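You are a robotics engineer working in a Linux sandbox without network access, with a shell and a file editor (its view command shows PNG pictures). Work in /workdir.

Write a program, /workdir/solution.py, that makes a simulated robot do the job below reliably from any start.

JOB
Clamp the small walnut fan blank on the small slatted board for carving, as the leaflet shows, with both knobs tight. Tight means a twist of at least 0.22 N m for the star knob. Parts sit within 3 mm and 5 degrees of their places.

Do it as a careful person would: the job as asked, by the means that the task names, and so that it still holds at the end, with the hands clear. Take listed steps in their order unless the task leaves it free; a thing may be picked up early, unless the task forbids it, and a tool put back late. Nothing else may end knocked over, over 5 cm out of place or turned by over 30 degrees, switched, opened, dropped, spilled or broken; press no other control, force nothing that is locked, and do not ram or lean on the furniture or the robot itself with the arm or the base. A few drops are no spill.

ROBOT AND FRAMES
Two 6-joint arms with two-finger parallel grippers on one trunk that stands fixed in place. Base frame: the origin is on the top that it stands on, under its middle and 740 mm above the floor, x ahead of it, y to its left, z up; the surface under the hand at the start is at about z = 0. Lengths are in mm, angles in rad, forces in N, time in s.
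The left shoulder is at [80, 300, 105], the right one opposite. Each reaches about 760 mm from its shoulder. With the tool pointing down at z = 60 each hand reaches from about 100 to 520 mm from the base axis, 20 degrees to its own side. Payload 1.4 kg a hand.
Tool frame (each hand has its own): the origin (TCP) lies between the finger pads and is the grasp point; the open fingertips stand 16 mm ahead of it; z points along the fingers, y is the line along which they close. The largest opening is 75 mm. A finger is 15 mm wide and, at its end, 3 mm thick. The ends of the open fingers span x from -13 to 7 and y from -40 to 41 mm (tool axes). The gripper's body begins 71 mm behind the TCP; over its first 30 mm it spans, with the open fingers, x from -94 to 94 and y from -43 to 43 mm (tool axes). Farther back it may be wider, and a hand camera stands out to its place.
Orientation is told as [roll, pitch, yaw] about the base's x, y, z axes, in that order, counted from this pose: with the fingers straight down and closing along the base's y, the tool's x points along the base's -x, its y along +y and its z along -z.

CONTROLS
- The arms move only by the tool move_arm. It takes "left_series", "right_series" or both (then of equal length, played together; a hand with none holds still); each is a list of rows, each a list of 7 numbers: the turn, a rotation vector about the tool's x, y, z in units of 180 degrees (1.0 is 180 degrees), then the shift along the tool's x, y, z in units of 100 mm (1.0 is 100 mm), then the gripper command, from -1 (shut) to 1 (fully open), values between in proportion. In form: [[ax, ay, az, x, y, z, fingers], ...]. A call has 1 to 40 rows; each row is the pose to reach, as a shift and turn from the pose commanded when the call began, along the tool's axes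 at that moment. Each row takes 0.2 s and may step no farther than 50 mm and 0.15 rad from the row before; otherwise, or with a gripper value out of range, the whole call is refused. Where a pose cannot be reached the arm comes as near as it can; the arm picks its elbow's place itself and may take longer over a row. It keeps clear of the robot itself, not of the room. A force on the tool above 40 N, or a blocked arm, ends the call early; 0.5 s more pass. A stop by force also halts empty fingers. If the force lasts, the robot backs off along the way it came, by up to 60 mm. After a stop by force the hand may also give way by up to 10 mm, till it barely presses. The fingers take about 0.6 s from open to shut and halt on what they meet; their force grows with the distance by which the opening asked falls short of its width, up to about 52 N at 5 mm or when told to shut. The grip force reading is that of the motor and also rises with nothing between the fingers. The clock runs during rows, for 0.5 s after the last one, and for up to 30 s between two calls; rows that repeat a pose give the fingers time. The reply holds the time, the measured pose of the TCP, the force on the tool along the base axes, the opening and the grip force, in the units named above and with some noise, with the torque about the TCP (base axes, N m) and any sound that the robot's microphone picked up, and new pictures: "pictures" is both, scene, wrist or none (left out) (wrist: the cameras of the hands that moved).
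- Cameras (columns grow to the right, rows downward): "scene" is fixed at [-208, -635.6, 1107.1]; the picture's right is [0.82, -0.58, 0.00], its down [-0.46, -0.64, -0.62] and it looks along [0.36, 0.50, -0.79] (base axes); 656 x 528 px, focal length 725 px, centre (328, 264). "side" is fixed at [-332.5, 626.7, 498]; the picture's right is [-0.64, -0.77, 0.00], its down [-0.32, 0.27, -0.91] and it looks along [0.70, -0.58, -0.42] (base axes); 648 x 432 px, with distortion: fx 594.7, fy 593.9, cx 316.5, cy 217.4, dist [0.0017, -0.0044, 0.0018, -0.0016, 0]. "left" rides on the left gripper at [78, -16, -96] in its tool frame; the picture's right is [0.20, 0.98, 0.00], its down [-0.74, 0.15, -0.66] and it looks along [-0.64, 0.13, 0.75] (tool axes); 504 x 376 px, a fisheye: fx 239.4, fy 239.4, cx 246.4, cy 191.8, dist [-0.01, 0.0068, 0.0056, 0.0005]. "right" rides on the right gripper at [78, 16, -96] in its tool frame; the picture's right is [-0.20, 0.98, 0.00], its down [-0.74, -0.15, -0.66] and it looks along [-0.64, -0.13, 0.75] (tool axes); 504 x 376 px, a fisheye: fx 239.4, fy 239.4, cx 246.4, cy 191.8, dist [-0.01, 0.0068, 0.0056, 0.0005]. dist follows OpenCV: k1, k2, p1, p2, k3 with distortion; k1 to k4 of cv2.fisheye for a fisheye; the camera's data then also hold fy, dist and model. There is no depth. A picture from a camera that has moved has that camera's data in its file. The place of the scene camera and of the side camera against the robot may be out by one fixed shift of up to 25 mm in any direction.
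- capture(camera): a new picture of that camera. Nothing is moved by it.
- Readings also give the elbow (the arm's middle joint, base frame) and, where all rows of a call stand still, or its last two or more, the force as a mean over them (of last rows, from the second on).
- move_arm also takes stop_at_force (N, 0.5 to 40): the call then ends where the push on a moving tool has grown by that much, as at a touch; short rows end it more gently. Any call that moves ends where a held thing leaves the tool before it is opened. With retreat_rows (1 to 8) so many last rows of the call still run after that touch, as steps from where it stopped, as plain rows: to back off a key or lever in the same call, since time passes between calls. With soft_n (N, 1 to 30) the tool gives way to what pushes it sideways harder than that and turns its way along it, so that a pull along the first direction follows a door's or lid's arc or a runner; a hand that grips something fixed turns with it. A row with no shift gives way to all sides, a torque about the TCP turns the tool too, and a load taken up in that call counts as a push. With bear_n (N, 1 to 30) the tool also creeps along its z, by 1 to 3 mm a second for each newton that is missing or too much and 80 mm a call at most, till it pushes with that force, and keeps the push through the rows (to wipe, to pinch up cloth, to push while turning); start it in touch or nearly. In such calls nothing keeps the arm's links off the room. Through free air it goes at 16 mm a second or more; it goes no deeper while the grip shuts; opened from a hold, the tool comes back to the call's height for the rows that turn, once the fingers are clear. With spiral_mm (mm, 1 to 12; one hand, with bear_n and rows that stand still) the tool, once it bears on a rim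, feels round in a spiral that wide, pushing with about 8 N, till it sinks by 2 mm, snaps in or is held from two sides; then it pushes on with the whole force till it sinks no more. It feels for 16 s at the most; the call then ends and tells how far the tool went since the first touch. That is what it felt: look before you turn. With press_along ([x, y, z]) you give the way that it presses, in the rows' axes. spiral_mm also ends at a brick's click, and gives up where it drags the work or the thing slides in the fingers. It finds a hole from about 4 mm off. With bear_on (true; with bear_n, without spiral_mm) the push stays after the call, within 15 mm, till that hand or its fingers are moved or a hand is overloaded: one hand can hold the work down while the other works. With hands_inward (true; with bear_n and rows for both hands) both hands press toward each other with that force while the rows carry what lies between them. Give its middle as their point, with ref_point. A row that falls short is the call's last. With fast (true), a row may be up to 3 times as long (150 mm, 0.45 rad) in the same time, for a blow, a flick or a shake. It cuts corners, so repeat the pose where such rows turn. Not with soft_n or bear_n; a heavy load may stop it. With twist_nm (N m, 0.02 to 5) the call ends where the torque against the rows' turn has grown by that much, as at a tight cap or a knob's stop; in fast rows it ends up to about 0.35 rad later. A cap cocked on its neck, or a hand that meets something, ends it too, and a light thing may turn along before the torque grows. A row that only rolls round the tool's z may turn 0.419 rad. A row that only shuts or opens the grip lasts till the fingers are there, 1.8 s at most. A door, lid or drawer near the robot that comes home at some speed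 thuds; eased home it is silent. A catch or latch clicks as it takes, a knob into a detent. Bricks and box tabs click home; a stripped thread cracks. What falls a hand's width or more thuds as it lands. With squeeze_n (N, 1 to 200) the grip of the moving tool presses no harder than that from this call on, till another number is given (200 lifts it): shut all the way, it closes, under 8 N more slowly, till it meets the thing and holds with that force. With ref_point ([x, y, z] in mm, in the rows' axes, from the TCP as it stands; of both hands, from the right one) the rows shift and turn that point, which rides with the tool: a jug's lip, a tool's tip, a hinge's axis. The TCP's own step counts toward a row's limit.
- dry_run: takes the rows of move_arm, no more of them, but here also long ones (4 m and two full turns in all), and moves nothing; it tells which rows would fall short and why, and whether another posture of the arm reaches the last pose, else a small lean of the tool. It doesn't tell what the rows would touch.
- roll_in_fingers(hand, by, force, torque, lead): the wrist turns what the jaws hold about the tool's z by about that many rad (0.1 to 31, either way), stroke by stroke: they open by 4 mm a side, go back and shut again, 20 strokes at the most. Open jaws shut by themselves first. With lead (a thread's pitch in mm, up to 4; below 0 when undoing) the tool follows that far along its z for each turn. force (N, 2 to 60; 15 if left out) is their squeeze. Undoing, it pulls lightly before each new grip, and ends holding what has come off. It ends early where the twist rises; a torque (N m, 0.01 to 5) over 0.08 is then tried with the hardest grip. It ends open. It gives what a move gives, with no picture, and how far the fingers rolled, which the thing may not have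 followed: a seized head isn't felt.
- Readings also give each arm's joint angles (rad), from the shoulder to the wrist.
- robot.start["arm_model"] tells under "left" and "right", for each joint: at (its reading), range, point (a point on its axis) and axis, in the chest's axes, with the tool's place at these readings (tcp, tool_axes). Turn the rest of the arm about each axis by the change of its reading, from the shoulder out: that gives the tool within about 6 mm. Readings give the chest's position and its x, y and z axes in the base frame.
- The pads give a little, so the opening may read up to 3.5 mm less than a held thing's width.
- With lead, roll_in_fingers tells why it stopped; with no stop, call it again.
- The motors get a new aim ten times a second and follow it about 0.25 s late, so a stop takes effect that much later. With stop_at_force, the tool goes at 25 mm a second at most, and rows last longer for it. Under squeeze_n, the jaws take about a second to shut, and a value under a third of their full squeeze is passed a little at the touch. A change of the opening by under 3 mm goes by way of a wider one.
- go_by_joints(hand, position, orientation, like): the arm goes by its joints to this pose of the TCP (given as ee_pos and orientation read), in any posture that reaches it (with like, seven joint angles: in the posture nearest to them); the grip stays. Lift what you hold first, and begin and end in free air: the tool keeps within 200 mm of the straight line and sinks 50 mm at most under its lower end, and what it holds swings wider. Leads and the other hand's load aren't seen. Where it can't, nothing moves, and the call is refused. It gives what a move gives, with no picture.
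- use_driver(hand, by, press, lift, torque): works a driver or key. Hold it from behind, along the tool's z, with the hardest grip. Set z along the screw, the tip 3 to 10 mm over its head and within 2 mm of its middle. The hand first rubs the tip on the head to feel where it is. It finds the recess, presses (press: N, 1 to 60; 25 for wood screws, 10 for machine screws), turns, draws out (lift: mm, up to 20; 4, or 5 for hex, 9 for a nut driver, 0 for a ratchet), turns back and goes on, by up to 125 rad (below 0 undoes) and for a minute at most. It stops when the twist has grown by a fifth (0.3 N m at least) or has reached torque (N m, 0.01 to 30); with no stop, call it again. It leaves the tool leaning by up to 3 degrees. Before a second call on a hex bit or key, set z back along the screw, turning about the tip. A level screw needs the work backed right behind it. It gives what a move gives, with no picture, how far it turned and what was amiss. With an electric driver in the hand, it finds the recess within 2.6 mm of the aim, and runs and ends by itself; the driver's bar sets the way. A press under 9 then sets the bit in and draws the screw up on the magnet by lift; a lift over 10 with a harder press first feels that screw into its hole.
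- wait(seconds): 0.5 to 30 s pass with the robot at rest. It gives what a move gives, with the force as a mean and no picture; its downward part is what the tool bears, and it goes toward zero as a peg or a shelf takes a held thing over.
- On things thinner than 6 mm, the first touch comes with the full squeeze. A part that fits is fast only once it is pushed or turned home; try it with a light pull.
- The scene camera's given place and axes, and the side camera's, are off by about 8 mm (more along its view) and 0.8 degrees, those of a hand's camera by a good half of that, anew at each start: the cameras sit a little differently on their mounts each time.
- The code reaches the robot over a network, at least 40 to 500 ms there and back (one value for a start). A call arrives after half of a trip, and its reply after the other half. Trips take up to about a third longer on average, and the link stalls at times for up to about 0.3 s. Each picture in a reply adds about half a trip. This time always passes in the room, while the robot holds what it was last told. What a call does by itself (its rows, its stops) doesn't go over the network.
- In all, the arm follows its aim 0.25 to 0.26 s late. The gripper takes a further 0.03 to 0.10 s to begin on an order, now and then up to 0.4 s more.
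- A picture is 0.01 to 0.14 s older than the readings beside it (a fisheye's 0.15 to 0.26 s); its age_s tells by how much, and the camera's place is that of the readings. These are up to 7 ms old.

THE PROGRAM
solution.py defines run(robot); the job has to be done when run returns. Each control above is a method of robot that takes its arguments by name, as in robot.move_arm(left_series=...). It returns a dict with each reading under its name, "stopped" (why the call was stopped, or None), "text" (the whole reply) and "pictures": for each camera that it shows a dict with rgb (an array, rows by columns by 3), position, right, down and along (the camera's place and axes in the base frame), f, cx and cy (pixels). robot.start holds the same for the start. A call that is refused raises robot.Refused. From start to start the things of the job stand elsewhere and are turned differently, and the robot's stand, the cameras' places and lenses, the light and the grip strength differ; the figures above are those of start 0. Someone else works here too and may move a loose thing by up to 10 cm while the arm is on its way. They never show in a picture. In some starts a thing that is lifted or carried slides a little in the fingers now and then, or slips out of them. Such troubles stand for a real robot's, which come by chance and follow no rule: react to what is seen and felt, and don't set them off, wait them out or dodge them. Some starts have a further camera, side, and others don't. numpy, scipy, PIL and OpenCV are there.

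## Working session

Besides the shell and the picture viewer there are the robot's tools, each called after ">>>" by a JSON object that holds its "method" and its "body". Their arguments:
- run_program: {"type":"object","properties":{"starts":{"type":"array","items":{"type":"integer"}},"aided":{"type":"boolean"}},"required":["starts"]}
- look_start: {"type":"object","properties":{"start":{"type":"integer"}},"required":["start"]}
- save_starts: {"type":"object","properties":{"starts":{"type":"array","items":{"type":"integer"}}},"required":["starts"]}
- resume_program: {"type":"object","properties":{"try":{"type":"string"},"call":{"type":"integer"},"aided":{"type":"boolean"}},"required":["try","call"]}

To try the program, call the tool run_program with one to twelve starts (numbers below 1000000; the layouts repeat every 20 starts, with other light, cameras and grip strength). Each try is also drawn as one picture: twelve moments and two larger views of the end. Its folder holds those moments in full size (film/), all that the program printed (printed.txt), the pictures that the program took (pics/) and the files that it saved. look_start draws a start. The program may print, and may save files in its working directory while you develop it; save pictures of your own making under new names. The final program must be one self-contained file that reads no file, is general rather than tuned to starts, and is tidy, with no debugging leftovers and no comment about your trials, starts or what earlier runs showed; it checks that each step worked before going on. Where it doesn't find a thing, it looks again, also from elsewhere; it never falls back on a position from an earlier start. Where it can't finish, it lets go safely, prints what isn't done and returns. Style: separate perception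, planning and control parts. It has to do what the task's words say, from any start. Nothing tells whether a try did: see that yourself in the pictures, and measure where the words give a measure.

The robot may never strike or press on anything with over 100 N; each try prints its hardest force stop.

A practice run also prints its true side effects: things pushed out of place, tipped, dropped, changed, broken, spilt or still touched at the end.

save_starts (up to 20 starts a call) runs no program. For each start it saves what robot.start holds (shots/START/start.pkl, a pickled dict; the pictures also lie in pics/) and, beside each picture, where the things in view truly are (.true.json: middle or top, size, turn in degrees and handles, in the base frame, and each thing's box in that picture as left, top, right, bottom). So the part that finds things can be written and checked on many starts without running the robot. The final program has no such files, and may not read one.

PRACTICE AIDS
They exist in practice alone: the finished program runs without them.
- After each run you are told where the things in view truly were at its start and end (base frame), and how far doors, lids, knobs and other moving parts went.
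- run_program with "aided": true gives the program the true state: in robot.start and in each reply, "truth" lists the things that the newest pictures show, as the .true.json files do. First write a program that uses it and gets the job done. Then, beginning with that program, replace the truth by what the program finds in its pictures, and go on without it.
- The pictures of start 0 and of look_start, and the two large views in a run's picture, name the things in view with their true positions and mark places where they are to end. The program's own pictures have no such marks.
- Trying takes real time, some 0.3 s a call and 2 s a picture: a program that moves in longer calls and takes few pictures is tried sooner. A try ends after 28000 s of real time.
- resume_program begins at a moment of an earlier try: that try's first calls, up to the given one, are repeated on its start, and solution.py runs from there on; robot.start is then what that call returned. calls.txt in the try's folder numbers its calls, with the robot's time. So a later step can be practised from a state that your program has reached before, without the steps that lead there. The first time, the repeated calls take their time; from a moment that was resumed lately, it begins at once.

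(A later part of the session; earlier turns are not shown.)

```bash
cd /workdir && cat src/e_finding.py
```

```text
from d_calibration import *

# =============================================================================
# Perception: finding the things on the bench
# =============================================================================

BENCH_LOW, BENCH_HIGH = np.array([-60.0, -760.0]), np.array([720.0, 760.0])


def bench_grid(cell):
    return np.stack(np.meshgrid(*map(np.arange, BENCH_LOW, BENCH_HIGH, (cell, cell)), indexing="ij"), -1)


ROBOT_STANDS = Shape().add_solids(prism(circle(55, 12), 0, 100),
                                  *[box(20, 100, y - 105, y + 105, 0, 25) for y in (-300, 300)],
                                  *[prism(circle(50, 12, ARM_BASE[hand][:2]), 0, 110) for hand in HANDS])


class Terrain:
    """A height map of all that stands on the bench."""

    CELL = 2.0
    GRID = bench_grid(CELL)

    def __init__(self, things=(), heights=0.0):
        self.heights = np.full(self.GRID.shape[:2], heights, np.float32)
        self._widened = {}
        for shape, pose in things:
            for solid in shape.solids:
                self._add(solid, pose)

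    def _cells(self, points):
        cells = np.rint((points[..., :2] - BENCH_LOW) / self.CELL).astype(int)
        return np.clip(cells[..., 0], 0, len(self.GRID) - 1), np.clip(cells[..., 1], 0, self.GRID.shape[1] - 1)

    def _add(self, solid, pose):
        area = tuple(slice(cells.min(), cells.max() + 1) for cells in self._cells(apply(pose, solid.vertices)))
        planes = solid.planes @ inv(pose)
        slope = np.where(np.abs(planes[:, 2]) < 1e-6, 1e-6, planes[:, 2])
        levels = -(self.GRID[area] @ planes[:, :2].T + planes[:, 3]) / slope
        top, bottom = levels[..., slope > 0].min(-1), levels[..., slope < 0].max(-1)
        self.heights[area] = np.maximum(self.heights[area], np.where(top >= bottom, top, 0))

    def height(self, points, margin=0):
        """The greatest height within a sideways margin of each point."""
        if margin not in self._widened:
            span = np.arange(-int(margin / self.CELL), int(margin / self.CELL) + 1) * self.CELL
            disc = np.hypot(span, span[:, None]) <= margin + self.CELL / 4
            self._widened[margin] = cv2.dilate(self.heights, disc.astype(np.uint8))
        return self._widened[margin][self._cells(np.asarray(points))]

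    def headroom(self, poses, points, margins):
        """For each margin and pose, the least height of the points above what is beneath them."""
        placed = np.float32(points) @ np.float32(poses[:, :3, :3]).transpose(0, 2, 1) + np.float32(poses[:, None, :3, 3])
        return np.array([(placed[..., 2] - self.height(placed, margin)).min(1) for margin in margins])


def plan_view(views, materials, z, cell, known=()):
    """A map of one level, from -1 to 1 by whether it shows the material, and 0 where unseen."""
    grid = bench_grid(cell)
    points = np.dstack([grid, np.full(grid.shape[:2], z)])
    total, weights = np.zeros((2, *grid.shape[:2]))
    for view in views:
        steepness = unit(view.eye - points)[..., 2] ** 4
        free = view.free_of(known)
        both = sample(np.dstack([(2 * view.material(*materials) - 1) * free, free]), view.project(points))
        total += steepness * both[..., 0]
        weights += steepness * both[..., 1]
    return (total / (weights + 0.05)).astype(np.float32)


def flat_matches(views, materials, z, covers, reach, cell=5.0):
    """Yields level poses at which a patch of a material fits, the best first, with scores of up to 1.

    covers tells for points in the patch's own frame whether they belong to it.
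    """
    plan = plan_view(views, materials, z, cell)
    span = np.arange(-(reach // cell) - 4, reach // cell + 5) * cell
    offsets = np.stack(np.meshgrid(span, span, indexing="ij"), -1)
    grid, yaws, scores = bench_grid(cell), np.radians(np.arange(0, 360, 4)), []
    for yaw in yaws:
        inside = covers(*np.moveaxis(offsets @ rot(EZ * yaw)[:2, :2], -1, 0)).astype(np.float32)
        around = cv2.dilate(inside, cv2.getStructuringElement(cv2.MORPH_ELLIPSE, (9, 9))) - inside
        scores.append(cv2.filter2D(plan, -1, (inside / inside.sum() - around / around.sum()) / 2))
    best, headings = np.max(scores, axis=0), yaws[np.argmax(scores, axis=0)]
    while best.max() > -1:
        peak = np.unravel_index(best.argmax(), best.shape)
        yield flat_pose(*grid[peak], headings[peak]), best[peak]
        best[np.linalg.norm(grid - grid[peak], axis=-1) < reach] = -1


def find_flat(*patch):
    return next(flat_matches(*patch))


def sees(view, point, distance):
    return np.linalg.norm(view.eye - point) < distance and sample(view.free, view.project(point)) > 0.9


def rough_sightings(views):
    """Sightings of the board by cameras whose poses are only roughly known."""
    def slats(x, y):
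        return (abs(x) < 165) & (abs(y) < 95) & ((abs(x) > 100) | (abs(y + 66) > 10))

    for rough, _ in itertools.islice(flat_matches(views, ["board"], BOARD_TOP, slats, 190), 5):
        useful = [view for view in views if np.linalg.norm(view.eye - rough[:3, 3]) < 400
                  and visible_trace(view, BOARD, rough)[1] > 0.5]
        options = [[s for view in useful if (s := sight_board(view, align_board(view, guess), (12, 0.04)))]
                   for guess in (rough, rough @ flat_pose(0, 0, np.pi))]
        if any(options):
            return max(options, key=lambda option: sum(s.support for s in option)), useful
    return [], []


def find_board(calibration, views):
    """Finds the board in views of arms that are not yet calibrated, and calibrates them on it."""
    sightings, useful = rough_sightings(views)
    if not sightings:
        return False
    clearest = max(sightings, key=lambda s: s.support)
    board = clearest.view.pose @ clearest.board
    calibration.board = flat_pose(*board[:2, 3], yaw_of(board))
    calibration.sightings = sightings
    calibration.solve((100, 50, 20, 10, 5, 5))
    calibration.sightings = [s for view in useful
                             if (s := sight_board(calibration.place(view), calibration.board, (5, 0.02)))]
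    calibration.solve((20, 10, 5))
    return True


def best_views(views, point, count, distance=520):
    """Views that show a point: the nearest first, then others from unlike directions."""
    left, chosen = [view for view in views if sees(view, point, distance)], []
    while left and len(chosen) < count:
        chosen.append(max(left, key=lambda view: min([angle_between(view.eye - point, other.eye - point)
                                                      for other in chosen] + [0.6])
                          * sample(view.free, view.project(point) + circle(22, 8)).mean() ** 2
                          / np.linalg.norm(view.eye - point) ** 2))
        left.remove(chosen[-1])
    return chosen


def vacant(point, things):
    return all(shape.distance(apply(inv(pose), point)) > 6 for shape, pose in things)


def find_leaflet(views, others):
    rough, score = find_flat(views, ["paper"], 0, lambda x, y: (abs(x) < 215) & (y > 0) & (y < 60), 225)
    if score < 0.3:
        return []
    if rough[:3, 1] @ rough[:3, 3] < 0:
        rough = rough @ flat_pose(0, 60, np.pi)
    views = sorted(views, key=lambda view: np.linalg.norm(view.eye - rough[:3, 3]))[:14]
    prior = near(rough, [20, 20, 0.1, 0.005, 0.001, 0.05])
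    return [(LEAFLET, fit_shape(LEAFLET, rough, views, prior, (12, 8, 5, 3, 2), others).pose)]


def find_tray(shape, materials, covers, views, others):
    for rough, score in flat_matches(views, materials, TRAY_TOP, covers, shape.radius):
        if score < 0.3:
            break
        if vacant(rough[:3, 3], others) and (seeing := best_views(views, rough[:3, 3], 4)):
            fit = max((fit_shape(shape, pose, seeing, near(pose, [8, 8, 0.1, 0.001, 0.001, 0.05]), (8, 5, 3, 2))
                       for pose in (rough, rough @ flat_pose(0, 0, np.pi))), key=lambda fit: fit.quality)
            if fit.quality > 0.4:
                return [(shape, fit.pose)]
    return []


def find_trays(views, others):
    def felt_round_rack(x, y):
        return (abs(x) < 107) & (abs(y) < 97) & ((abs(x) > 85) | (abs(y + 71) > 17))

    large = find_tray(TRAYS[0], ["felt", "walnut"], felt_round_rack, views, others)
    return large + find_tray(TRAYS[1], ["felt", "purple"], lambda x, y: (abs(x) < 92) & (abs(y) < 67), views, others + large)


def find_cloth(views, screens, cell=10.0):
    """A height map of the cloths: heaps that slope up from their edges, as high as the views leave room for."""
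    cloths = [name for name in MATERIALS if "cloth" in name]
    footprint = ndimage.binary_opening(ndimage.binary_fill_holes(plan_view(views, cloths, 5, cell) > 0), np.ones((4, 4)))
    levels = np.arange(10, 121, 10.0)
    points = np.vstack([at_height(bench_grid(cell)[footprint], z) for z in levels])
    clear = np.zeros(len(points))
    for view in views:
        cloth = cv2.dilate(cv2.morphologyEx(view.material(*cloths), cv2.MORPH_CLOSE, np.ones((9, 9))), None)
        other = cv2.blur(view.material("wood", "felt", "board", "paper", "walnut") * (cloth < 0.5), (5, 5))
        through = sample(other, view.project(points)) > 0.6
        for shape, pose in screens:
            through &= ~shape.hides(apply(inv(pose), view.eye), apply(inv(pose), points), 10)
        clear += through
    heights = np.zeros(footprint.shape, np.float32)
    heights[footprint] = (levels[:, None] * (clear.reshape(len(levels), -1) < 1)).max(0).clip(10)
    heights = np.minimum(heights, 1.5 * cell * ndimage.distance_transform_edt(footprint))
    return cv2.resize(heights, Terrain.GRID.shape[1::-1], interpolation=cv2.INTER_NEAREST)


def roundness_map(views, z, radius, cell):
    """A map of one level by how clearly a wooden ball of that radius is outlined there."""
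    grid = bench_grid(cell)
    points = np.dstack([grid, np.full(grid.shape[:2], z)])
    total, weights = np.zeros((2, *grid.shape[:2]))
    for view in views:
        ranges = np.linalg.norm(view.eye - points, axis=-1)
        close = ranges < 420
        centres, sizes = view.project(points[close]), view.focal[0] * radius / ranges[close, None]
        outline, seen = 0, 0
        for spoke, doubled in zip(circle(1, 12), circle(1, 6)):
            response = np.dstack([cv2.dilate(view.grain @ np.float32(doubled) * view.free, np.ones((5, 5))), view.free])
            ends = sample(response, np.array([centres + sizes * spoke, centres - sizes * spoke]))
            outline, seen = outline + np.sqrt(ends[..., 0].clip(0).prod(0)) / 6, seen + ends[..., 1].prod(0) / 6
        wood = sample(cv2.blur(view.material("wood"), (11, 11)), centres)
        weight = seen ** 4 * (200 / ranges[close]) ** 2
        total[close] += weight * outline * wood ** 2
        weights[close] += weight
    return (total / (weights + 0.1)).astype(np.float32)


def likely_points(kind, views, ground, others, cell=4.0):
    """Points where the middle of such a part may be, besides the known others; the likeliest come first."""
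    grid, found = bench_grid(cell), []
    for z in (16, 30, 44):
        if kind is DOG:
            evidence = roundness_map(views, z, 13.5, cell) * (ground.height(grid, 6) < z - 8)
        else:
            coloured = plan_view(views, [kind.material], z, cell, others).clip(0)
            evidence = cv2.GaussianBlur(coloured, (0, 0), kind.shape.radius / 3 / cell)
        peaks = (evidence == cv2.dilate(evidence, np.ones((7, 7)))) & (evidence > 0.07)
        found += [(value, np.r_[point, z]) for value, point in zip(evidence[peaks], grid[peaks])]
    points = []
    for _, point in sorted(found, key=lambda pair: -pair[0]):
        if vacant(point, others) and all(np.linalg.norm((point - other)[:2]) > 22 for other in points):
            points.append(point)
    return points


def match_shifts(view, cues, shape, pose, shifts, others=()):
    """How well the shape's outline matches the view after each shift; cues are its grain and material."""
    line, _ = visible_trace(view, shape, pose, others, masked=False)
    line = line[line.outline | (line.edges[:, 15] == PAINTED)]
    line = line[::len(line.pixels) // 40 + 1]
    middle = apply(pose, shape.centre)
    pixels = line.pixels + (view.project(middle + shifts) - view.project(middle))[:, None]
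    x, y = line.normals.T
    on, inside = sample(cues, pixels), sample(cues, pixels - 2.5 * line.normals)
    return (np.sqrt((on[..., 0] * (x * x - y * y) + on[..., 1] * 2 * x * y).clip(0)) * inside[..., 2]).sum(1) / max(len(x), 1)


def refine_part(kind, pose, views, others, spread=(4, 4, 3, 0.08, 0.08, 0.2), reaches=(5, 4, 3, 2, 2)):
    return fit_shape(kind.shape, pose, views, near(pose, spread, frame(None, kind.middle(pose))), reaches, others)


def cue_image(view, kind, masked=True):
    cues = np.dstack([cv2.GaussianBlur(view.grain, (0, 0), 1.0), likeness(view.colour, np.float32(MATERIALS[kind.material]))])
    return cues * view.free[..., None] if masked else cues


def foot_levels(kind, point, ground):
    """The heights at which the lowest point of a part near a point may be; a dog may stand in a hole."""
    around = np.vstack([circle(radius, 8, point[:2]) for radius in (4, 0.7 * kind.shape.radius)])
    heights = np.unique(ground.height(around).round())
    levels = heights[np.diff(heights, prepend=-9) > 2]
    return np.r_[levels, levels[-1] - DOG_PEG] if kind is DOG and levels[-1] > DOG_PEG else levels


def settled(kind, pose, ground):
    """The nearest pose in which the part rests squarely on a level; the pose itself if none is near."""
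    rests = unit(np.vstack([kind.spins[:, :3, :3] @ down for down in (*kind.downs, -EZ)]))
    down = -pose[2, :3]
    rest = rests[np.argmax(rests @ down)]
    if angle_between(rest, down) > 4 / kind.shape.radius:
        return pose
    R = pose[:3, :3] @ Rotation.align_vectors([down], [rest])[0].as_matrix()
    middle = kind.middle(pose)
    square = frame(R, middle - R @ kind.shape.centre)
    gap = min(foot_levels(kind, middle, ground) - apply(square, kind.shape.vertices)[:, 2].min(), key=abs)
    return shifted(square, EZ * gap) if abs(gap) < 4 else pose


def best_fit_near(kind, point, views, ground, others):
    """The best fit of a part near a point, out of all the ways in which it may lie there."""
    views = best_views(views, point, 4)
    if not views:
        return None
    span = np.arange(-15, 15.1, 2.5)
    shifts = np.array(list(itertools.product(span, span, foot_levels(kind, point, ground))))
    cues = [cue_image(view, kind) for view in views[:3]]
    guesses = []
    for down in (*kind.downs, *kind.leanings):
        ranked = []
        for pose in frame(None, [*point[:2], 0]) @ kind.headings(down, 24):
            scores = sum(match_shifts(view, cue, kind.shape, pose, shifts) for view, cue in zip(views, cues))
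            ranked.append((scores.max(), shifted(pose, shifts[scores.argmax()])))
        guesses += sorted(ranked, key=lambda pair: -pair[0])[:3]
    guesses.sort(key=lambda pair: -pair[0])
    return max((refine_part(kind, pose, views, others) for score, pose in guesses[:6] if score >= 0.75 * guesses[0][0]),
               key=lambda fit: fit.quality)


def identify(kind, point, views, ground, others):
    """Like best_fit_near, with a second search round the first fit where that lies far from the point."""
    fit = best_fit_near(kind, point, views, ground, others)
    if fit is None or np.linalg.norm((kind.middle(fit.pose) - point)[:2]) < 11:
        return fit
    second = best_fit_near(kind, kind.middle(fit.pose), views, ground, others)
    return second if second and second.quality > fit.quality else fit


def find_fan(views, ground, others):
    rough, score = max((find_flat(views, ["walnut"], z + FAN_HEIGHT, lambda x, y: (y > 0) & (abs(np.hypot(x, y) - 72) < 28), 100)
                        for z in (0, BOARD_TOP)), key=lambda pair: pair[1])
    views = best_views(views, apply(rough, FAN.shape.centre), 4)
    if score < 0.15 or not views:
        return None
    levels = np.unique((ground.height(apply(rough, FAN.shape.vertices)) / 3).round() * 3)
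    return max((refine_part(FAN, shifted(rough, EZ * z), views, others, (8, 8, 5, 0.05, 0.05, 0.1), (12, 8, 5, 3, 2, 2))
                for z in levels), key=lambda fit: fit.quality)


def convincing(kind, fit):
    return fit.evidence > (0.37 if kind is DOG else 0.42)


def overlaps(kind, pose, things):
    skin = apply(pose, kind.shape.edges[:, :3] - 2 * kind.shape.edges[:, 12:15])
    return any((shape.distance(apply(inv(other), skin)) < 0).mean() > 0.1 for shape, other in things)


def supported(kind, pose, ground):
    """Whether the part rests on what is beneath it, neither floating nor sunk into it."""
    points = kind.shape.edges[:, :3]
    if kind is DOG and pose[2, 2] > 0.98 and ground.height(circle(13, 8, pose[:2, 3])).min() > DOG_PEG:
        return pose[2, 3] - ground.height(pose[:3, 3]) > -DOG_PEG - 4
    gaps = apply(pose, points)[:, 2] - ground.height(apply(pose, points))
    return np.percentile(gaps, 10) > -4 and ground.headroom(pose[None], points, (4,))[0, 0] < 6


def find_parts(kind, views, ground, others, count, centre=None):
    """Fits that may show some of count parts of a kind, besides the known others; the best come first."""
    if kind is FAN:
        fits = [find_fan(views, ground, others)]
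    else:
        points = [point for point in likely_points(kind, views, ground, others)
                  if centre is None or np.linalg.norm((point - centre)[:2]) < 180][:count + 4]
        if centre is not None and all(np.linalg.norm((point - centre)[:2]) > 12 for point in points):
            points.append(centre)
        fits = [identify(kind, point, views, ground, others) for point in points]
    found, taken = [], list(others)
    for fit in sorted((fit for fit in fits if fit and fit.quality > 0.42), key=lambda fit: -fit.evidence):
        if supported(kind, fit.pose, ground) and not overlaps(kind, fit.pose, taken):
            found.append(replace(fit, pose=settled(kind, fit.pose, ground)))
            taken.append((kind.shape, fit.pose))
    return found


def in_place(kind, pose, place, rise=0.0):
    """Whether a measured pose is well within the job's tolerance of a place, or of one up to rise above it."""
    offset = inv(place) @ pose
    shift = kind.middle(offset) - kind.shape.centre
    shift[2] -= np.clip(shift[2], 0, rise)
    if kind.folds > 1:
        return np.linalg.norm(shift) < 4 and angle_between(offset[:3, 2], EZ) < np.radians(9)
    return np.linalg.norm(shift) < 2.8 and np.linalg.norm(rotvec(offset)) < np.radians(3.5)


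SLIDE_EVIDENCE = {DOG: 0.3, FAN: 0.15, CLAMP: 0.24, KNOB: 0.15}


def slid_poses(kind, view, held, fingers):
    """The likeliest poses of a part that may have slid and turned between the pads."""
    cues, guesses = cue_image(view, kind, masked=False), []
    shifts = np.array(list(itertools.product(np.arange(-12, 12.1), [0], [-2, 0, 2]))) @ view.tool[:3, :3].T
    for slide, turn in itertools.product(range(-5, 16, 5), np.radians(range(-24, 25, 6))):
        pose = view.tool @ frame(rot(EY * turn), EZ * slide) @ held
        scores = match_shifts(view, cues, kind.shape, pose, shifts, fingers)
        guesses.append((scores.max() - 0.1 * abs(turn), shifted(pose, shifts[scores.argmax()])))
    return [pose for _, pose in sorted(guesses, key=lambda pair: -pair[0])[:5]]


def find_in_hand(kind, view, held, suspicion):
    """The fit of a part that was gripped in the pose `held`, and whether it has clearly slid since.

    The greater the suspicion, the less evidence it takes; with none, no slide is looked for.
    """
    pieces = [piece for side in (1, -1) for piece in finger_pieces(side, view.opening + 4)]
    fingers = [(Shape().add_solids(*pieces), view.tool)]

    def refine(pose, turning):
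        prior = near(pose, (2, 0.7, 2, 0.015, turning, 0.02), view.tool)
        return fit_shape(kind.shape, pose, [view], prior, others=fingers, slack=0.01, masked=False)

    kept = refine(view.tool @ held, 0.02)
    if suspicion:
        slid = max((refine(pose, 0.05) for pose in slid_poses(kind, view, held, fingers)), key=lambda fit: fit.rough_quality)
        if (slid.rough_quality - kept.rough_quality) * suspicion > SLIDE_EVIDENCE[kind]:
            return slid, True
    return kept, False
```

```bash
cd /workdir && cat src/f_routes.py src/g_grasps.py
```

```text
from e_finding import *

# =============================================================================
# Planning: free room, routes through it and places to look from
# =============================================================================

# Joint angles of the left arm while the other one works; the right arm mirrors them.
PARK = np.array([0.4, -0.3, 1.5, 1.4, 0, 0])
# Balls (centre and radius) that cover the left hand, in its tool's frame.
HAND_BALLS = np.array([(-3, 38, 6, 10), (-3, -38, 6, 10), (-12, 41, -54, 27), (-12, -41, -54, 27),
                       (-68, 14, -60, 48), (-68, -14, -60, 48), (82, -18, -105, 18), (-44, 0, -175, 27)])


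def mirrored(joints, hand):
    return joints * np.array([SIDE[hand], 1, 1, 1, SIDE[hand], SIDE[hand]])


@cache
def gripper_points(hand, opening):
    camera = Solid(box(-14, 14, -16, 16, -25, 5))
    blades, roots = ([finger_pieces(side, opening)[k] for side in (1, -1) for k in ks] for ks in ((0,), (1, 2)))
    return np.vstack([Solid(piece).skin(5) for piece in blades] + [Solid(piece).skin(12) for piece in roots]
                     + [Solid(piece).skin(22) for piece in palm_pieces()] + [apply(CAMERA_MOUNT[hand], camera.skin(12))])


def joint_room(q):
    """How far joint angles are from their limits and from a stretched elbow; negative if unreachable."""
    room = np.minimum(q - JOINT_LOW - [0, 0, 0.4, 0, 0, 0], JOINT_HIGH - q).min(-1)
    return np.nan_to_num(room, nan=-1.0)


def body_room(hand, q):
    """For each of several postures, the gap between the hand and the rest of the robot."""
    frames = link_frames(hand, q)
    shoulder, elbow, wrist = (link[:, None, :3, 3] for link in frames[1:4])
    balls = (HAND_BALLS[:, :3] * [1, SIDE[hand], 1]) @ frames[-1][:, :3, :3].transpose(0, 2, 1)
    balls = np.concatenate([balls + frames[-1][:, None, :3, 3], wrist], axis=1)
    other = OTHER_HAND[hand]
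    parked = [link[:3, 3] for link in link_frames(other, mirrored(PARK, other))]
    mast_foot = np.array([5, 0, 58])
    rods = [(mast_foot * EX, mast_foot, 52), (mast_foot, np.array([-175, 0, 600]), 33), (shoulder, elbow, 38),
            (ARM_BASE[hand] - 155 * EZ, shoulder, 47), (ARM_BASE[other] - 155 * EZ, parked[1], 47),
            (parked[1], parked[2], 60), (parked[5], parked[6], 100),
            *[(base - [0, 71, 75], base + [0, 71, -75], 46) for base in ARM_BASE.values()]]
    gaps = []
    for start, end, radius in rods:
        rod = end - start
        along = np.sum((balls - start) * rod, axis=-1, keepdims=True) / np.sum(rod ** 2, axis=-1, keepdims=True)
        gaps.append(np.linalg.norm(balls - start - along.clip(0, 1) * rod, axis=-1) - radius)
    return np.min(gaps - np.r_[HAND_BALLS[:, 3], 53], axis=(0, 2))


def posture_room(hand, q):
    """Like joint_room, but also small where the hand comes near the robot itself."""
    room = joint_room(q)
    room[room > 0] = np.minimum(room[room > 0], (body_room(hand, q[room > 0]) - 9) / 250)
    return room


def eased(count):
    """Fractions of a move, one a row, that start and end gently."""
    speeds = np.minimum(np.minimum(np.arange(1, count + 1), np.arange(count, 0, -1)), 3)
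    return np.cumsum(speeds) / speeds.sum()


def arched_route(start, goal, lift, unfold):
    """Joint angles from start to goal, raised by lift in between, and how far each is from the nearer end."""
    ends = np.array([start, goal])
    raised = ends - [0, 1, 0, 0, 0, 0] * np.minimum(lift, ends[:, 1:2] + 0.9).clip(0)
    raised[:, 2] -= (lift - (ends - raised)[:, 1]) * 0.7
    if unfold:
        raised[:, 1:3] += np.outer(np.minimum(raised[:, 2] - PARK[2], lift + 0.1).clip(0), [0.6, -1])
    corners = np.array([start, *raised, goal])
    lengths = np.r_[0, np.cumsum(np.linalg.norm(np.diff(corners, axis=0), axis=1) + 1e-6)]
    marks = np.linspace(0, lengths[-1], int(lengths[-1] / 0.04) + 2)
    return np.array([np.interp(marks, lengths, angles) for angles in corners.T]).T, np.minimum(marks, marks[::-1])


def plan_route(arm, start, goal, terrain, points):
    """The lowest route that keeps the points well clear of things; failing that, one that just does; else None."""
    if np.isnan([start, goal]).any():
        return None
    best, least_shortfall = None, 12.0
    for lift, unfold in itertools.product(np.arange(0, 1.3, 0.1), (False, True)):
        route, travelled = arched_route(start, goal, lift, unfold)
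        close, wide = terrain.headroom(arm.tool(route), points, (4, 24))
        body = body_room(arm.hand, route)
        shortfall = np.r_[np.minimum(min(close[0], close[-1]) - 2 + 100 * travelled, 22) - close,
                          (15 - wide[travelled > 0.3]) / 3, 2 * (min(body[0] - 1, body[-1] - 1, 18) - body)].max()
        if shortfall <= 0:
            return route
        if shortfall < least_shortfall:
            best, least_shortfall = route, shortfall
    return best


def hand_attitudes(tilts, turns=24, leans=8):
    """Tool rotations at every heading, upright and leaning each way."""
    axes = at_height(circle(1, leans), 0)
    tips = [np.eye(3)] + [rot(axis * tilt) for axis in axes for tilt in tilts]
    return np.array([rot(EZ * yaw) @ tip @ TOOL_DOWN for yaw in np.arange(turns) * 2 * np.pi / turns for tip in tips])


def plan_viewpoints(arm, terrain, target, distances, count, known=()):
    """Joint angles from which the hand's camera sees a target, as unlike the known ones as may be."""
    turns = hand_attitudes((0.25, 0.5, 0.75))
    sight = unit(arm.mount[:3, 2] + 0.8 * EZ)
    tools = np.array([frame(R, target - R @ (arm.mount[:3, 3] + distance * sight)) for R in turns for distance in distances])
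    joints = arm.rough_joints(tools)
    good = (posture_room(arm.hand, joints) > 0.06) & (tools[:, 2, :3] @ sight < -0.65)
    tools, joints = tools[good], joints[good]
    good = terrain.headroom(tools, gripper_points(arm.hand, FULL_OPENING), (24,))[0] > 20
    tools, joints = tools[good], joints[good]
    remoteness = np.linalg.norm(tools[:, :3] @ arm.mount[:, 3] - target, axis=1) / min(distances)
    chosen = []
    while len(joints) and len(chosen) < count:
        novelty = np.min([np.linalg.norm((joints - q) * [2, 2, 2, 1, 1, 0.5], axis=1) for q in [*known, *chosen]]
                         or [-tools[:, 2, :3] @ sight], axis=0)
        chosen.append(joints[np.argmax(novelty / remoteness ** 2)])
    return chosen
from f_routes import *

# =============================================================================
# Planning: how to hold a part, and where to set it down for another hold
# =============================================================================

HOVER, FINGER_ROOM = 36.0, 50.0
REGRASP_COST = 4.0
PICK_GAPS, RELEASE_GAP = (22.0, 11.0, 9.0), 11.0
LOBE, STROKE_OPENING = np.pi / 3, 50.0


@dataclass
class Grasp:
    """The tool's pose in a part's frame; fitting tells whether the part can be fitted so."""
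    tool: np.ndarray
    width: float
    cost: float
    fitting: bool


def pinches(kind, point, across, width, cost, fitting_lean, depths=(4, 9, 12), leans=range(-180, 180, 10), back=0):
    """Grasps that close on a point along one line, leaning (degrees) about that line."""
    straight = -EZ if abs(across[2]) < 0.5 else EY
    for sign, lean, depth in itertools.product((1, -1), leans, depths):
        y = sign * np.asarray(across, float)
        z = rot(y * np.radians(lean)) @ straight
        R = np.c_[np.cross(y, z), y, z]
        tool = frame(R, point - R @ [-back, 0, depth])
        if kind.shape.distance(apply(tool, gripper_points("left", width + 5))).min() > 1:
            yield Grasp(tool, width, cost + 0.25 * max(depth - 9, 0) + 0.03 * depth, abs(lean) <= fitting_lean)


@cache
def grasps_of(kind):
    if kind is DOG:
        families = [pinches(kind, EZ * z, EY, 24, cost, 70) for z, cost in ((28, 0), (32, 0.5), (24, 0.7))]
        families.append(pinches(kind, EZ * 7, EY, 13.5, 0.5, -1, (9, 12)))
    elif kind is CLAMP:
        middle = CLAMP_HEIGHT - CLAMP_BAR / 2
        families = [pinches(kind, (x, 0, middle), EY, 22, abs(x) / 30, 60) for x in (-27, -13, 0, 15, 34)]
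        families += [pinches(kind, (x, 0, middle - 4), EY, 22, 1.5, -1, (9, 12)) for x in (-24, 0, 25)]
        families += [pinches(kind, (x, y, middle), EZ, 12, 0.5 + abs(y) / 5, -1, (4, 9, 16) if y == 0 else (9,))
                     for x in (-8, 13, 34) for y in (-5, 0, 5)]
        families.append(pinches(kind, (-28, 0, CLAMP_HEIGHT / 2), EZ, 34, 1, -1, (9, 16)))
    elif kind is KNOB:
        star = EZ * (KNOB_HUB + KNOB_HEIGHT) / 2
        families = [pinches(kind, star, EY, 32, 0, 30), pinches(kind, star, EX, 36.6, 1, -1),
                    pinches(kind, EZ * 5, EX, 18.2, 1, -1, (12,))]
    else:
        radii = at_height(circle(1, 36)[1:18], 0)
        families = [pinches(kind, r * (FAN_INNER + FAN_OUTER) / 2 + EZ * FAN_HEIGHT / 2, r, 58, 2 * r[0] ** 2, 40,
                            (10,), range(-40, 41, 10), 5) for r in radii]
    return list(itertools.chain(*families))


@cache
def grasp_tools(kind):
    """The tool's poses in the part's frame, by grasp and spin."""
    return kind.spins @ np.array([grasp.tool for grasp in grasps_of(kind)])[:, None]


def opening_for(grasp_width, gap):
    return min(grasp_width + gap, FULL_OPENING)


def rate_clearance(terrain, tools, points):
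    """The cost of bringing the gripper's points so near to things; infinite where they touch."""
    costs = np.full(len(tools), np.inf)
    lowest = (tools[:, 2, :3] @ points[ConvexHull(points).vertices].T).min(1) + tools[:, 2, 3]
    for chunk in np.array_split(np.flatnonzero(lowest > 1.5), len(tools) // 500 + 1):
        tight, snug, wide = terrain.headroom(tools[chunk], points, (2, 6, 12))
        costs[chunk] = np.where(tight < 1.5, np.inf, 1 / tight.clip(1) + 1.2 * (snug < 1) + 0.4 * (wide < 1))
    return costs


def hovering(kind, poses, tools):
    """Tool poses above those that grasp a part, with the fingertips clear of its top."""
    tops = (poses[..., 2, :3] @ kind.shape.vertices.T).max(-1) + poses[..., 2, 3]
    above = np.array(tools)
    above[..., 2, 3] = np.maximum(tools[..., 2, 3] + HOVER, tops + 26)
    return above


def rate_tools(arm, terrain, tools, hovers, openings):
    """The cost of coming straight down to each tool pose; infinite where that cannot be done."""
    shape, openings = tools.shape[:-2], np.broadcast_to(openings, tools.shape[:-2]).ravel()
    tools, hovers = tools.reshape(-1, 4, 4), hovers.reshape(-1, 4, 4)
    costs = np.full(len(tools), np.inf, np.float32)
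    index = np.flatnonzero((tools[:, 2, 2] < -0.3) & (np.abs(tools[:, 2, 1]) < 0.55))
    index = index[joint_room(arm.rough_joints(tools[index])) > 0]
    for opening in np.unique(openings):
        same = index[openings[index] == opening]
        costs[same] = rate_clearance(terrain, tools[same], gripper_points(arm.hand, opening))
    clear = tools[np.isfinite(costs)]
    room = np.minimum(*(posture_room(arm.hand, arm.joints(poses[np.isfinite(costs)])) for poses in (tools, hovers)))
    costs[np.isfinite(costs)] += (np.where(room > 0.02, 0.03 / room.clip(0.02), np.inf)
                                  + 1.5 * (1 + clear[:, 2, 2]) + 3 * np.abs(clear[:, 2, 1]))
    return costs.reshape(shape)


def rate_grasps(arm, terrain, kind, poses, gap):
    """Costs by pose of the part, grasp and spin."""
    openings = np.array([[opening_for(grasp.width, gap)] for grasp in grasps_of(kind)])
    costs = []
    for some in np.array_split(np.asarray(poses)[:, None, None], len(poses) // 10 + 1):
        tools = some @ grasp_tools(kind)
        costs.append(rate_tools(arm, terrain, tools, hovering(kind, some, tools), openings))
    return np.concatenate(costs)


def free_spots(terrain, kind, level, count):
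    """A few points of one level, well spread, with room round them for a part and the hand."""
    grid = Terrain.GRID[::5, ::5].reshape(-1, 2)
    room = Terrain.CELL * ndimage.distance_transform_edt(abs(terrain.heights - level) < 1.5)[::5, ::5].ravel()
    reach = np.array([np.linalg.norm(grid - ARM_BASE[hand][:2], axis=1) for hand in HANDS])
    usable = ((room > min(kind.shape.radius + 10, 55)) & (grid[:, 0] > 135) & (np.abs(grid[:, 1]) < 350)
              & (abs(reach.min(0) - 290) < 130))
    merit = np.where(usable, room.clip(0, 70) - 0.12 * reach.max(0) + 0.2 * grid[:, 0].clip(0, 200), -np.inf)
    spots = []
    while len(spots) < count and np.isfinite(merit.max()):
        spots.append(np.r_[grid[merit.argmax()], level])
        merit[np.linalg.norm(grid - spots[-1][:2], axis=1) < 70] = -np.inf
    return spots


def stopovers_for(terrain, kind):
    """Pairs of poses: one in which the part may be set down, and the one in which it then rests."""
    spots = free_spots(terrain, kind, 0, 6) + free_spots(terrain, kind, TRAY_TOP, 2)
    pairs = np.array([frame(None, spot) @ pair for spot in spots
                      for put, rest in (*zip(kind.downs, kind.downs), *kind.settlings)
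                      for pair in zip(kind.headings(put, 12), itertools.cycle(kind.headings(rest, 12)))])
    pairs = pairs.reshape(-1, 2, 4, 4)
    return pairs[terrain.headroom(pairs[:, 0], kind.shape.edges[:, :3], (10,))[0] > -1.5]


@dataclass
class Transfer:
    """One pick and place. start and end are poses of the part, spun to suit the grasp.

    goal numbers the goal at which it ends, and is None for a stopover. cramped tells, from 0
    to 2, how little room the fingers have round the part.
    """
    hand: str
    grasp: Grasp
    opening: float
    start: np.ndarray
    end: np.ndarray
    goal: int
    cost: float
    cramped: int


class TransferPlanner:
    """Finds the cheapest chain of picks and places that brings a part to one of its goals.

    Picks that resemble one of the shunned tool poses cost more.
    """

    def __init__(self, arms, terrain, kind, pose, goals, shunned=()):
        self.arms, self.terrain, self.kind, self.grasps = arms, terrain, kind, grasps_of(kind)
        self.pose, self.goals, self.ends = pose, goals, list(goals)
        self.holding = np.array([grasp.cost for grasp in self.grasps])
        # As a last resort, the tapered fingers are slipped into gaps that are barely wide enough.
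        shaved = Terrain(heights=ndimage.grey_erosion(terrain.heights, 3))
        self.picking = np.concatenate([self._rate(ground, [pose], gap) + cost for ground, gap, cost
                                       in zip((terrain, terrain, shaved), PICK_GAPS, (0, 1, 9))])
        tools = pose @ grasp_tools(kind)
        for tool in shunned:
            self.picking += 2 * (np.abs(tools[..., :3, 1] @ tool[:3, 1]) > 0.9) + (tools[..., :3, 2] @ tool[:3, 2] > 0.97)
        self.placing = self._rate(terrain, goals, RELEASE_GAP)
        self.placing[:, :, [not grasp.fitting for grasp in self.grasps]] = np.inf
        if kind is KNOB:
            free = np.isfinite(self.placing)
            self.placing += (3 - (free & np.roll(free, 1, 3)).sum(3, keepdims=True)).clip(0)

    def _rate(self, terrain, poses, gap):
        """Costs by pose, hand, grasp and spin."""
        return np.stack([rate_grasps(self.arms[hand], terrain, self.kind, poses, gap) for hand in HANDS], 1)

    def add_stopovers(self):
        stopovers = stopovers_for(self.terrain, self.kind)
        if not len(stopovers):
            return
        poses, index = np.unique(np.concatenate(stopovers), axis=0, return_inverse=True)
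        costs, (put, rest) = self._rate(self.terrain, poses, PICK_GAPS[0]), index.reshape(-1, 2).T
        finishing, putting, taking = self.placing.min((0, 3)), costs.min(3)[put], costs.min(3)[rest]
        wobbliness = (poses[rest, 2] @ [*self.kind.shape.centre, 1] - 28).clip(0) / 5 + 0.7 * (put != rest)
        onward = np.full(len(put), np.inf)
        for _ in range(4):
            held = np.minimum(finishing, (putting + onward[:, None, None]).min(0)) + self.holding
            onward = REGRASP_COST + wobbliness + (taking + held).min((1, 2))
        self.ends += list(poses[put])
        self.placing = np.concatenate([self.placing, costs[put] + onward[:, None, None, None]])

    def first_transfer(self):
        totals = self.picking.min((0, 3)) + self.holding + self.placing.min((0, 3))
        hand, grasp = np.unravel_index(totals.argmin(), totals.shape)
        (gap, first), (end, last) = (divmod(costs[:, hand, grasp].argmin(), self.kind.folds)
                                     for costs in (self.picking, self.placing))
        return Transfer(HANDS[hand], self.grasps[grasp], opening_for(self.grasps[grasp].width, PICK_GAPS[gap]),
                        self.pose @ self.kind.spins[first], self.ends[end] @ self.kind.spins[last],
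                        end if end < len(self.goals) else None, totals.min(), gap)


def plan_transfer(planners):
    """The key of the planner with the cheapest chain, and the first transfer of that chain."""
    if min(planner.first_transfer().cost for planner in planners.values()) > REGRASP_COST + 1.5:
        for planner in planners.values():
            planner.add_stopovers()
    return min(((key, planner.first_transfer()) for key, planner in planners.items()), key=lambda pair: pair[1].cost)


def plan_clearing(arms, terrain, kind, pose, point):
    """The transfer that sets a part down well away from a point; None if there is none."""
    ends = [end for end, _ in stopovers_for(terrain, kind) if kind.shape.distance(apply(inv(end), point)) > FINGER_ROOM]
    transfer = TransferPlanner(arms, terrain, kind, pose, ends).first_transfer() if ends else None
    return replace(transfer, goal=None) if transfer and np.isfinite(transfer.cost) else None


def widest_stroke(arm, terrain, knob, tool):
    """The least and greatest turn of a knob's pose between which a tool fixed in its frame is free."""
    turns = np.radians(np.arange(-360, 360, 5))
    tools = knob @ np.array([flat_pose(0, 0, turn) for turn in turns]) @ tool
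    runs, count = ndimage.label(np.isfinite(rate_tools(arm, terrain, tools, hovering(KNOB, knob, tools), STROKE_OPENING)))
    widest = turns[runs == 1 + np.bincount(runs)[1:].argmax()] if count else np.zeros(1)
    return widest[0], widest[-1]


@dataclass
class Stroke:
    """The hand grips the knob at the turn `last + span` from its seat's heading and turns it to `last`."""
    hand: str
    grasp: Grasp
    last: float
    span: float


def plan_stroke(arms, terrain, seat):
    """The hand and grasp that turn a knob farthest at a time."""
    strokes = []
    for hand, grasp in itertools.product(HANDS, grasps_of(KNOB)):
        if grasp.fitting:
            last, first = widest_stroke(arms[hand], terrain, seat, grasp.tool)
            strokes.append(Stroke(hand, grasp, last, (first - last + 1e-6) // LOBE * LOBE))
    return max(strokes, key=lambda stroke: stroke.span * (1 - 0.7 * abs(stroke.grasp.tool[2, 0])) - stroke.grasp.cost)
```

```bash
cd /workdir && cat src/h_control.py src/i_survey.py
```

```text
from g_grasps import *

# =============================================================================
# Control: moving one arm
# =============================================================================

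JOINT_STICKING = np.array([0.007, 0.022, 0.026, 0.03, 0.01, 0.012])
MOST_TURN_A_CALL = 2.9


class Mishap(Exception):
    """A step did not go as planned; it may be tried again after a new look."""


def read_joints(reply, hand):
    return inverse(hand, tool_pose(reply[f"{hand}_ee_pos"], reply[f"{hand}_orientation"]))


def between(start, end, fractions):
    turn, shift = rotvec(end @ inv(start)), (end - start)[:3, 3]
    return [frame(rot(turn * k) @ start[:3, :3], start[:3, 3] + shift * k) for k in fractions]


def within_row_limits(start, end):
    step = pose_step(inv(start) @ end)
    count = int(max(np.linalg.norm(step[:3]) / 48, np.linalg.norm(step[3:]) / 0.145)) + 1
    return between(start, end, np.arange(1, count + 1) / count)


class Arm:
    """Drives one arm. aim is the pose last commanded, in the terms of the readings."""

    def __init__(self, robot, model):
        self.robot, self.model, self.hand = robot, model, model.hand
        self.reply, self.joints, self.swing_lag = robot.start, read_joints(robot.start, model.hand), 0.0
        self.aim, self.aim_known = forward(self.hand, self.joints), False
        self.asked_opening = self.opening
        self.lead, self.trim = np.zeros(6), np.eye(4)

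    @property
    def tool(self):
        return self.trim @ self.model.tool(self.joints, self.swing_lag)

    @property
    def opening(self):
        return self.reply[f"{self.hand}_gripper_width"]

    @property
    def twist(self):
        """The torque that resists a clockwise turn about the upright."""
        return self.reply[f"{self.hand}_moment"][2]

    def call(self, control, **arguments):
        """Calls one of the robot's controls, notes the readings and returns why it was stopped, if it was."""
        try:
            self.reply = control(**arguments)
        except self.robot.Refused as refusal:
            self.forget_aim()
            raise Mishap(str(refusal)) from refusal
        joints = read_joints(self.reply, self.hand)
        self.joints, self.swing_lag = joints, np.clip(self.swing_lag + (joints[0] - self.joints[0]) / 0.002, -1, 1)
        if self.reply["stopped"]:
            self.forget_aim()
        elif any(key.startswith(f"{self.hand} hand out of reach") for key in self.reply):
            self.forget_aim()
            raise Mishap(f"the {self.hand} arm fell short")
        return self.reply["stopped"]

    def forget_aim(self):
        self.aim, self.aim_known = forward(self.hand, self.joints), False

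    def rest(self):
        self.call(self.robot.wait, seconds=0.5)

    def joints_for(self, tool):
        return self.model.joints(inv(self.trim) @ tool, self.swing_lag)

    def aim_for(self, tool):
        joints = self.joints_for(tool)
        if joint_room(joints) < -0.03:
            raise Mishap(f"the {self.hand} arm does not reach")
        return forward(self.hand, np.clip(joints + self.lead, JOINT_LOW, JOINT_HIGH))

    def resettle(self, aim):
        """A short move in free air to an absolute aim, after which the aim is known again."""
        if self.call(self.robot.go_by_joints, hand=self.hand, position=aim[:3, 3].tolist(),
                     orientation=tool_angles(aim).tolist()):
            raise Mishap(self.reply["stopped"])
        self.aim, self.aim_known = aim, True

    def play(self, aims, opening=None, may_stop=False, **options):
        """Runs rows through the aims, and tells whether the call was stopped."""
        if opening is not None:
            self.asked_opening = opening
        grip = float(np.clip(2 * self.asked_opening / FULL_OPENING - 1, -1, 1))
        path = [pose for start, end in zip([self.aim, *aims], aims) for pose in within_row_limits(start, end)]
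        while path:
            steps = [pose_step(inv(self.aim) @ pose) for pose in path[:40]]
            steps = itertools.takewhile(lambda step: np.linalg.norm(step[3:]) < MOST_TURN_A_CALL, steps)
            rows = [[*(step[3:] / np.pi).tolist(), *(step[:3] / 100).tolist(), grip] for step in steps]
            self.aim, path = path[len(rows) - 1], path[len(rows):]
            if self.call(self.robot.move_arm, **{f"{self.hand}_series": rows}, **options):
                if may_stop:
                    return True
                raise Mishap(self.reply["stopped"])
        if np.linalg.norm((forward(self.hand, self.joints) - self.aim)[:3, 3]) > 45:
            self.forget_aim()
            raise Mishap(f"the {self.hand} hand is not where it was sent")
        return False

    def glide(self, aim, pace=20.0, **options):
        """A straight move to an aim, at no more than pace mm a row."""
        step = pose_step(inv(self.aim) @ aim)
        rows = max(np.linalg.norm(step[:3]) / pace, np.linalg.norm(step[3:]) / 0.1)
        return self.play(between(self.aim, aim, eased(int(rows + min(rows, 2)) + 1)), **options)

    def move_to(self, tool, pace=20.0, **options):
        return self.glide(self.aim_for(tool), pace, **options)

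    def steer(self, tool, pace=12.0):
        """Moves to a pose, learns by how much the joints fall short, and returns the miss."""
        self.move_to(tool, pace)
        self.lead = np.clip(self.lead + 0.6 * (self.joints_for(tool) - self.joints), -JOINT_STICKING, JOINT_STICKING)
        return (self.tool - tool)[:3, 3]

    def rise(self, height):
        """Goes straight up from where the hand is, as far as the arm allows."""
        here = forward(self.hand, self.joints)
        for lift in np.arange(height, 1, -4):
            if joint_room(inverse(self.hand, shifted(here, EZ * lift))) > -0.03:
                return self.glide(shifted(here, EZ * lift), 10)

    def rise_clear(self, terrain):
        """Goes up until the hand is above all that is near it."""
        headroom = terrain.headroom(self.tool[None], gripper_points(self.hand, round(self.opening)), (12,))[0, 0]
        self.rise(min(12 - headroom, 70))

    def ease(self):
        """Stops pushing down."""
        self.glide(shifted(self.aim, EZ * max((forward(self.hand, self.joints) - self.aim)[2, 3] - 1.5, 0)))

    def follow(self, route, opening=None):
        """Moves along joint angles."""
        self.lead, self.trim = np.zeros(6), np.eye(4)
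        if not self.aim_known:
            self.resettle(forward(self.hand, route[0]))
        poses = [forward(self.hand, q) for q in route]
        steps = np.array([pose_step(inv(a) @ b) for a, b in zip(poses, poses[1:])])
        effort = np.max([np.linalg.norm(steps[:, :3], axis=1) / 40, np.linalg.norm(steps[:, 3:], axis=1) / 0.13,
                         np.abs(np.diff(route, axis=0)).max(1) / 0.15], axis=0)
        marks = np.r_[0, np.cumsum(effort + 1e-9)]
        joints = np.array([np.interp(eased(int(marks[-1]) + 3) * marks[-1], marks, angles) for angles in np.transpose(route)])
        self.play([forward(self.hand, q) for q in joints.T], opening)

    def set_opening(self, opening, squeeze=200):
        self.play([self.aim], opening, may_stop=True, squeeze_n=squeeze)

    def photograph(self, bench):
        self.rest()
        picture = self.robot.capture(camera=self.hand)["pictures"][self.hand]
        return View(self.hand, picture, self.joints, self.swing_lag, self.opening, bench)
from h_control import *

# =============================================================================
# The job: looking round
# =============================================================================

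# Joint angles of the left arm; the right arm mirrors them.
SURVEY = np.array([[0.5, 0.2, 1.25, 1.5, 0, 0], [-0.1, 0.24, 1.26, 1.5, 0, 0], [-0.7, 0.27, 1.28, 1.5, 0, 0],
                   [-1.0, 0.1, 1.52, 1.5, 0, 0], [-0.7, -0.3, 1.92, 1.5, 0, 0], [0.1, -0.3, 1.92, 1.5, 0, 0],
                   [0.9, -0.3, 1.92, 1.5, 0, 0]])
OUTSKIRTS = [np.array([x, y * side, 20]) for x, y in ((120, 120), (150, 520), (480, 480), (500, 150)) for side in (1, -1)]


@dataclass(eq=False)
class Part:
    """pose is None while its whereabouts are unknown; place numbers its place once it is fitted."""
    kind: Kind
    pose: np.ndarray = None
    place: int = None
    tight: bool = False
    failed_picks: tuple = ()

    @property
    def centre(self):
        return self.kind.middle(self.pose)


class Workshop:
    """The robot's arms, and what they have found out about the bench."""

    def __init__(self, robot):
        self.calibration = Calibration({hand: read_joints(robot.start, hand) for hand in HANDS})
        self.arms = {hand: Arm(robot, self.calibration.arms[hand]) for hand in HANDS}
        self.bench_colours = dict.fromkeys(HANDS)
        self.fixtures = [(ROBOT_STANDS, np.eye(4))]
        self.cloth = 0.0
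        self.parts = [Part(kind) for kind in (FAN, DOG, CLAMP, KNOB) for _ in kind.places]
        self.surveyed = False

    @property
    def board(self):
        return self.calibration.board

    def things(self, without=None):
        return [(part.kind.shape, part.pose) for part in self.parts if part.pose is not None and part is not without]

    def missing(self, kind):
        return [part for part in self.parts if part.kind is kind and part.pose is None]

    def terrain(self, without=None):
        return Terrain(self.fixtures + [(BOARD, self.board)] + self.things(without), self.cloth)

    def travel(self, arm, goal, terrain, opening=None, load=np.zeros((0, 3))):
        points = np.vstack([gripper_points(arm.hand, round(opening or arm.opening)), load])
        route = plan_route(arm.model, inverse(arm.hand, arm.aim), goal, terrain, points)
        if route is None:
            raise Mishap(f"no free way for the {arm.hand} arm")
        arm.follow(route, opening)

    def park(self, arm):
        if np.abs(arm.joints - mirrored(PARK, arm.hand)).max() > 0.1:
            self.travel(arm, mirrored(PARK, arm.hand), self.terrain())

    def use(self, hand):
        """One arm, with the other out of its way."""
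        idle = self.arms[OTHER_HAND[hand]]
        self.park(idle)
        idle.aim_known = False
        return self.arms[hand]

    def look(self, arm):
        view = self.calibration.place(arm.photograph(self.bench_colours[arm.hand]))
        view.pose = arm.trim @ view.pose
        return view

    def anchor(self, arm, view):
        """Corrects a view, and the arm in its present posture, by the board; tells whether that was seen."""
        sighting = (sight_board(view, self.board, (1.5, 0.004), self.things(), (5, 3, 2, 2))
                    or sight_board(view, self.board, (6, 0.03), self.things(), (14, 10, 7, 5, 3, 2, 2)))
        if sighting is None:
            return False
        seen = view.pose @ sighting.board
        if np.abs(apply(seen, BOARD.vertices) - apply(self.board, BOARD.vertices))[:, :2].max() > 5:
            self.calibration.board = flat_pose(*seen[:2, 3], yaw_of(seen))
            self.follow_board()
        pose = self.board @ inv(sighting.board)
        arm.trim, view.pose = pose @ inv(view.pose) @ arm.trim, pose
        return True

    def follow_board(self):
        for part in self.parts:
            if part.place is not None:
                part.pose = self.board @ part.kind.places[part.place]

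    def look_round(self, point, count, distances=(220, 260, 320)):
        """Yields the arm and its view from each of several sides of a point."""
        terrain = self.terrain()
        terrain.heights = terrain.heights.clip(CLAMP.tallest if self.missing(CLAMP) else DOG.tallest + TRAY_TOP)
        for hand in sorted(HANDS, key=lambda hand: abs(np.linalg.norm((point - ARM_BASE[hand])[:2]) - 280)):
            if viewpoints := plan_viewpoints(self.arms[hand].model, terrain, point, distances, count):
                arm = self.use(hand)
                arm.rise_clear(terrain)
                for joints in sorted(viewpoints, key=lambda q: q[5]):
                    self.travel(arm, joints, terrain, FULL_OPENING)
                    yield arm, self.look(arm)
                return

    def board_views(self, point, distances=(200, 240, 300)):
        """Views of a point over the board, each corrected by the board."""
        views = [view for arm, view in self.look_round(point, 3, distances) if self.anchor(arm, view)]
        if not views:
            self.surveyed = False
            raise Mishap("the slatted board is not where it was")
        return views

    def sweep(self, arm):
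        views = []
        for joints in mirrored(SURVEY, arm.hand):
            arm.follow(np.linspace(inverse(arm.hand, arm.aim), joints, 12), FULL_OPENING)
            views.append(self.look(arm))
        arm.follow(np.linspace(inverse(arm.hand, arm.aim), mirrored(PARK, arm.hand), 12))
        return views

    def calibrate(self):
        views = []
        for arm in self.arms.values():
            arm.follow(np.linspace(arm.joints - [0, 0.12, 0, 0.05, 0, 0], mirrored(PARK, arm.hand), 12), FULL_OPENING)
        for hand, arm in self.arms.items():
            own = self.sweep(arm)
            self.bench_colours[hand] = bench_colour([view.picture for view in own])
            for view in own:
                view.bench = self.bench_colours[hand]
            self.calibration.measure_mount(own)
            views += own
        if not find_board(self.calibration, [self.calibration.place(view) for view in views]):
            raise Mishap("the slatted board is not in sight")
        leaflet = find_leaflet([self.calibration.place(view) for view in views], [(BOARD, self.board)])
        over_board = np.linalg.norm(Terrain.GRID - self.board[:2, 3], axis=-1) < 220
        terrain = Terrain(self.fixtures + leaflet, np.where(over_board, 80, 150))
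        for hand, arm in self.arms.items():
            known = [s.view.joints for s in self.calibration.sightings if s.view.hand == hand]
            viewpoints = plan_viewpoints(arm.model, terrain, apply(self.board, EZ * BOARD_TOP), (240, 290, 340, 400), 5, known)
            for joints in sorted(viewpoints, key=lambda q: q[5]):
                self.travel(arm, joints, terrain)
                views.append(self.look(arm))
                if sighting := sight_board(views[-1], align_board(views[-1], self.board), (10, 0.04)):
                    self.calibration.sightings.append(sighting)
                    self.calibration.solve((30, 10))
            self.travel(arm, mirrored(PARK, hand), terrain)
        self.calibration.solve()
        return [self.calibration.place(view) for view in views]

    def survey(self):
        self.fixtures = self.fixtures[:1]
        views = self.calibrate()
        self.follow_board()
        self.fixtures += find_leaflet(views, [(BOARD, self.board)])
        self.cloth = find_cloth(views, self.fixtures)
        self.fixtures += find_trays(views, self.fixtures + [(BOARD, self.board)])
        for kind in filter(self.missing, (FAN, CLAMP, KNOB, DOG)):
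            self.note_finds(self.missing(kind), views)
        self.surveyed = True

    def note_finds(self, missing, views, centre=None, doubted=()):
        """Gives missing parts of one kind the poses that the views show clearly, and returns the unclear fits."""
        kind = missing[0].kind
        fits = find_parts(kind, views, self.terrain(), [*self.things(), *doubted], len(missing), centre)
        poses = [fit.pose for fit in fits if convincing(kind, fit)][:len(missing)]
        if centre is not None:
            poses.sort(key=lambda pose: np.linalg.norm(kind.middle(pose) - centre))
        for part, pose in zip(missing, poses):
            part.pose = pose
        return [fit for fit in fits if not convincing(kind, fit)]

    def places_to_look(self, kind, last, doubted):
        """Yields where a part was last, where one may have been glimpsed, and then the rest of the bench."""
        if last is not None:
            yield kind.middle(last)
        for arm in self.arms.values():
            self.park(arm)
        views = [view for arm in self.arms.values() for view in self.sweep(arm)]
        known = [*self.things(), *doubted]
        yield from (kind.middle(fit.pose) for fit in find_parts(kind, views, self.terrain(), known, 3)[:3])
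        yield from likely_points(kind, views, self.terrain(), known)[:3]
        yield from OUTSKIRTS

    def search(self, part):
        """Finds a part anew. If it shows nowhere clearly, the best of the unclear finds has to do.

        What has eluded the fingers time after time may be no part at all, and is passed over for once.
        """
        kind, last, part.pose = part.kind, part.pose, None
        doubted = [(kind.shape, last)] if last is not None and len(part.failed_picks) == 3 else []
        visited, unclear = [], []

        def look_at(point, may_go_on):
            if all(np.linalg.norm((point - other)[:2]) > 25 for other in visited):
                visited.append(point)
                views = [view for _, view in self.look_round(np.r_[point[:2], 20], 4)]
                fits = self.note_finds(sorted(self.missing(kind), key=lambda other: other is not part), views, point, doubted)
                unclear.extend(fit for fit in fits if fit.evidence > 0.27)
                if part.pose is None and fits and may_go_on:
                    look_at(kind.middle(fits[0].pose), False)

        for point in self.places_to_look(kind, last, doubted):
            look_at(point, True)
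            if part.pose is not None:
                break
        else:
            if not doubted and not unclear:
                raise Mishap(f"a {kind.name} is nowhere to be seen")
            part.pose = last if doubted else max(unclear, key=lambda fit: fit.evidence).pose
        if last is None or np.linalg.norm(part.centre - kind.middle(last)) > 6:
            part.failed_picks = ()
```

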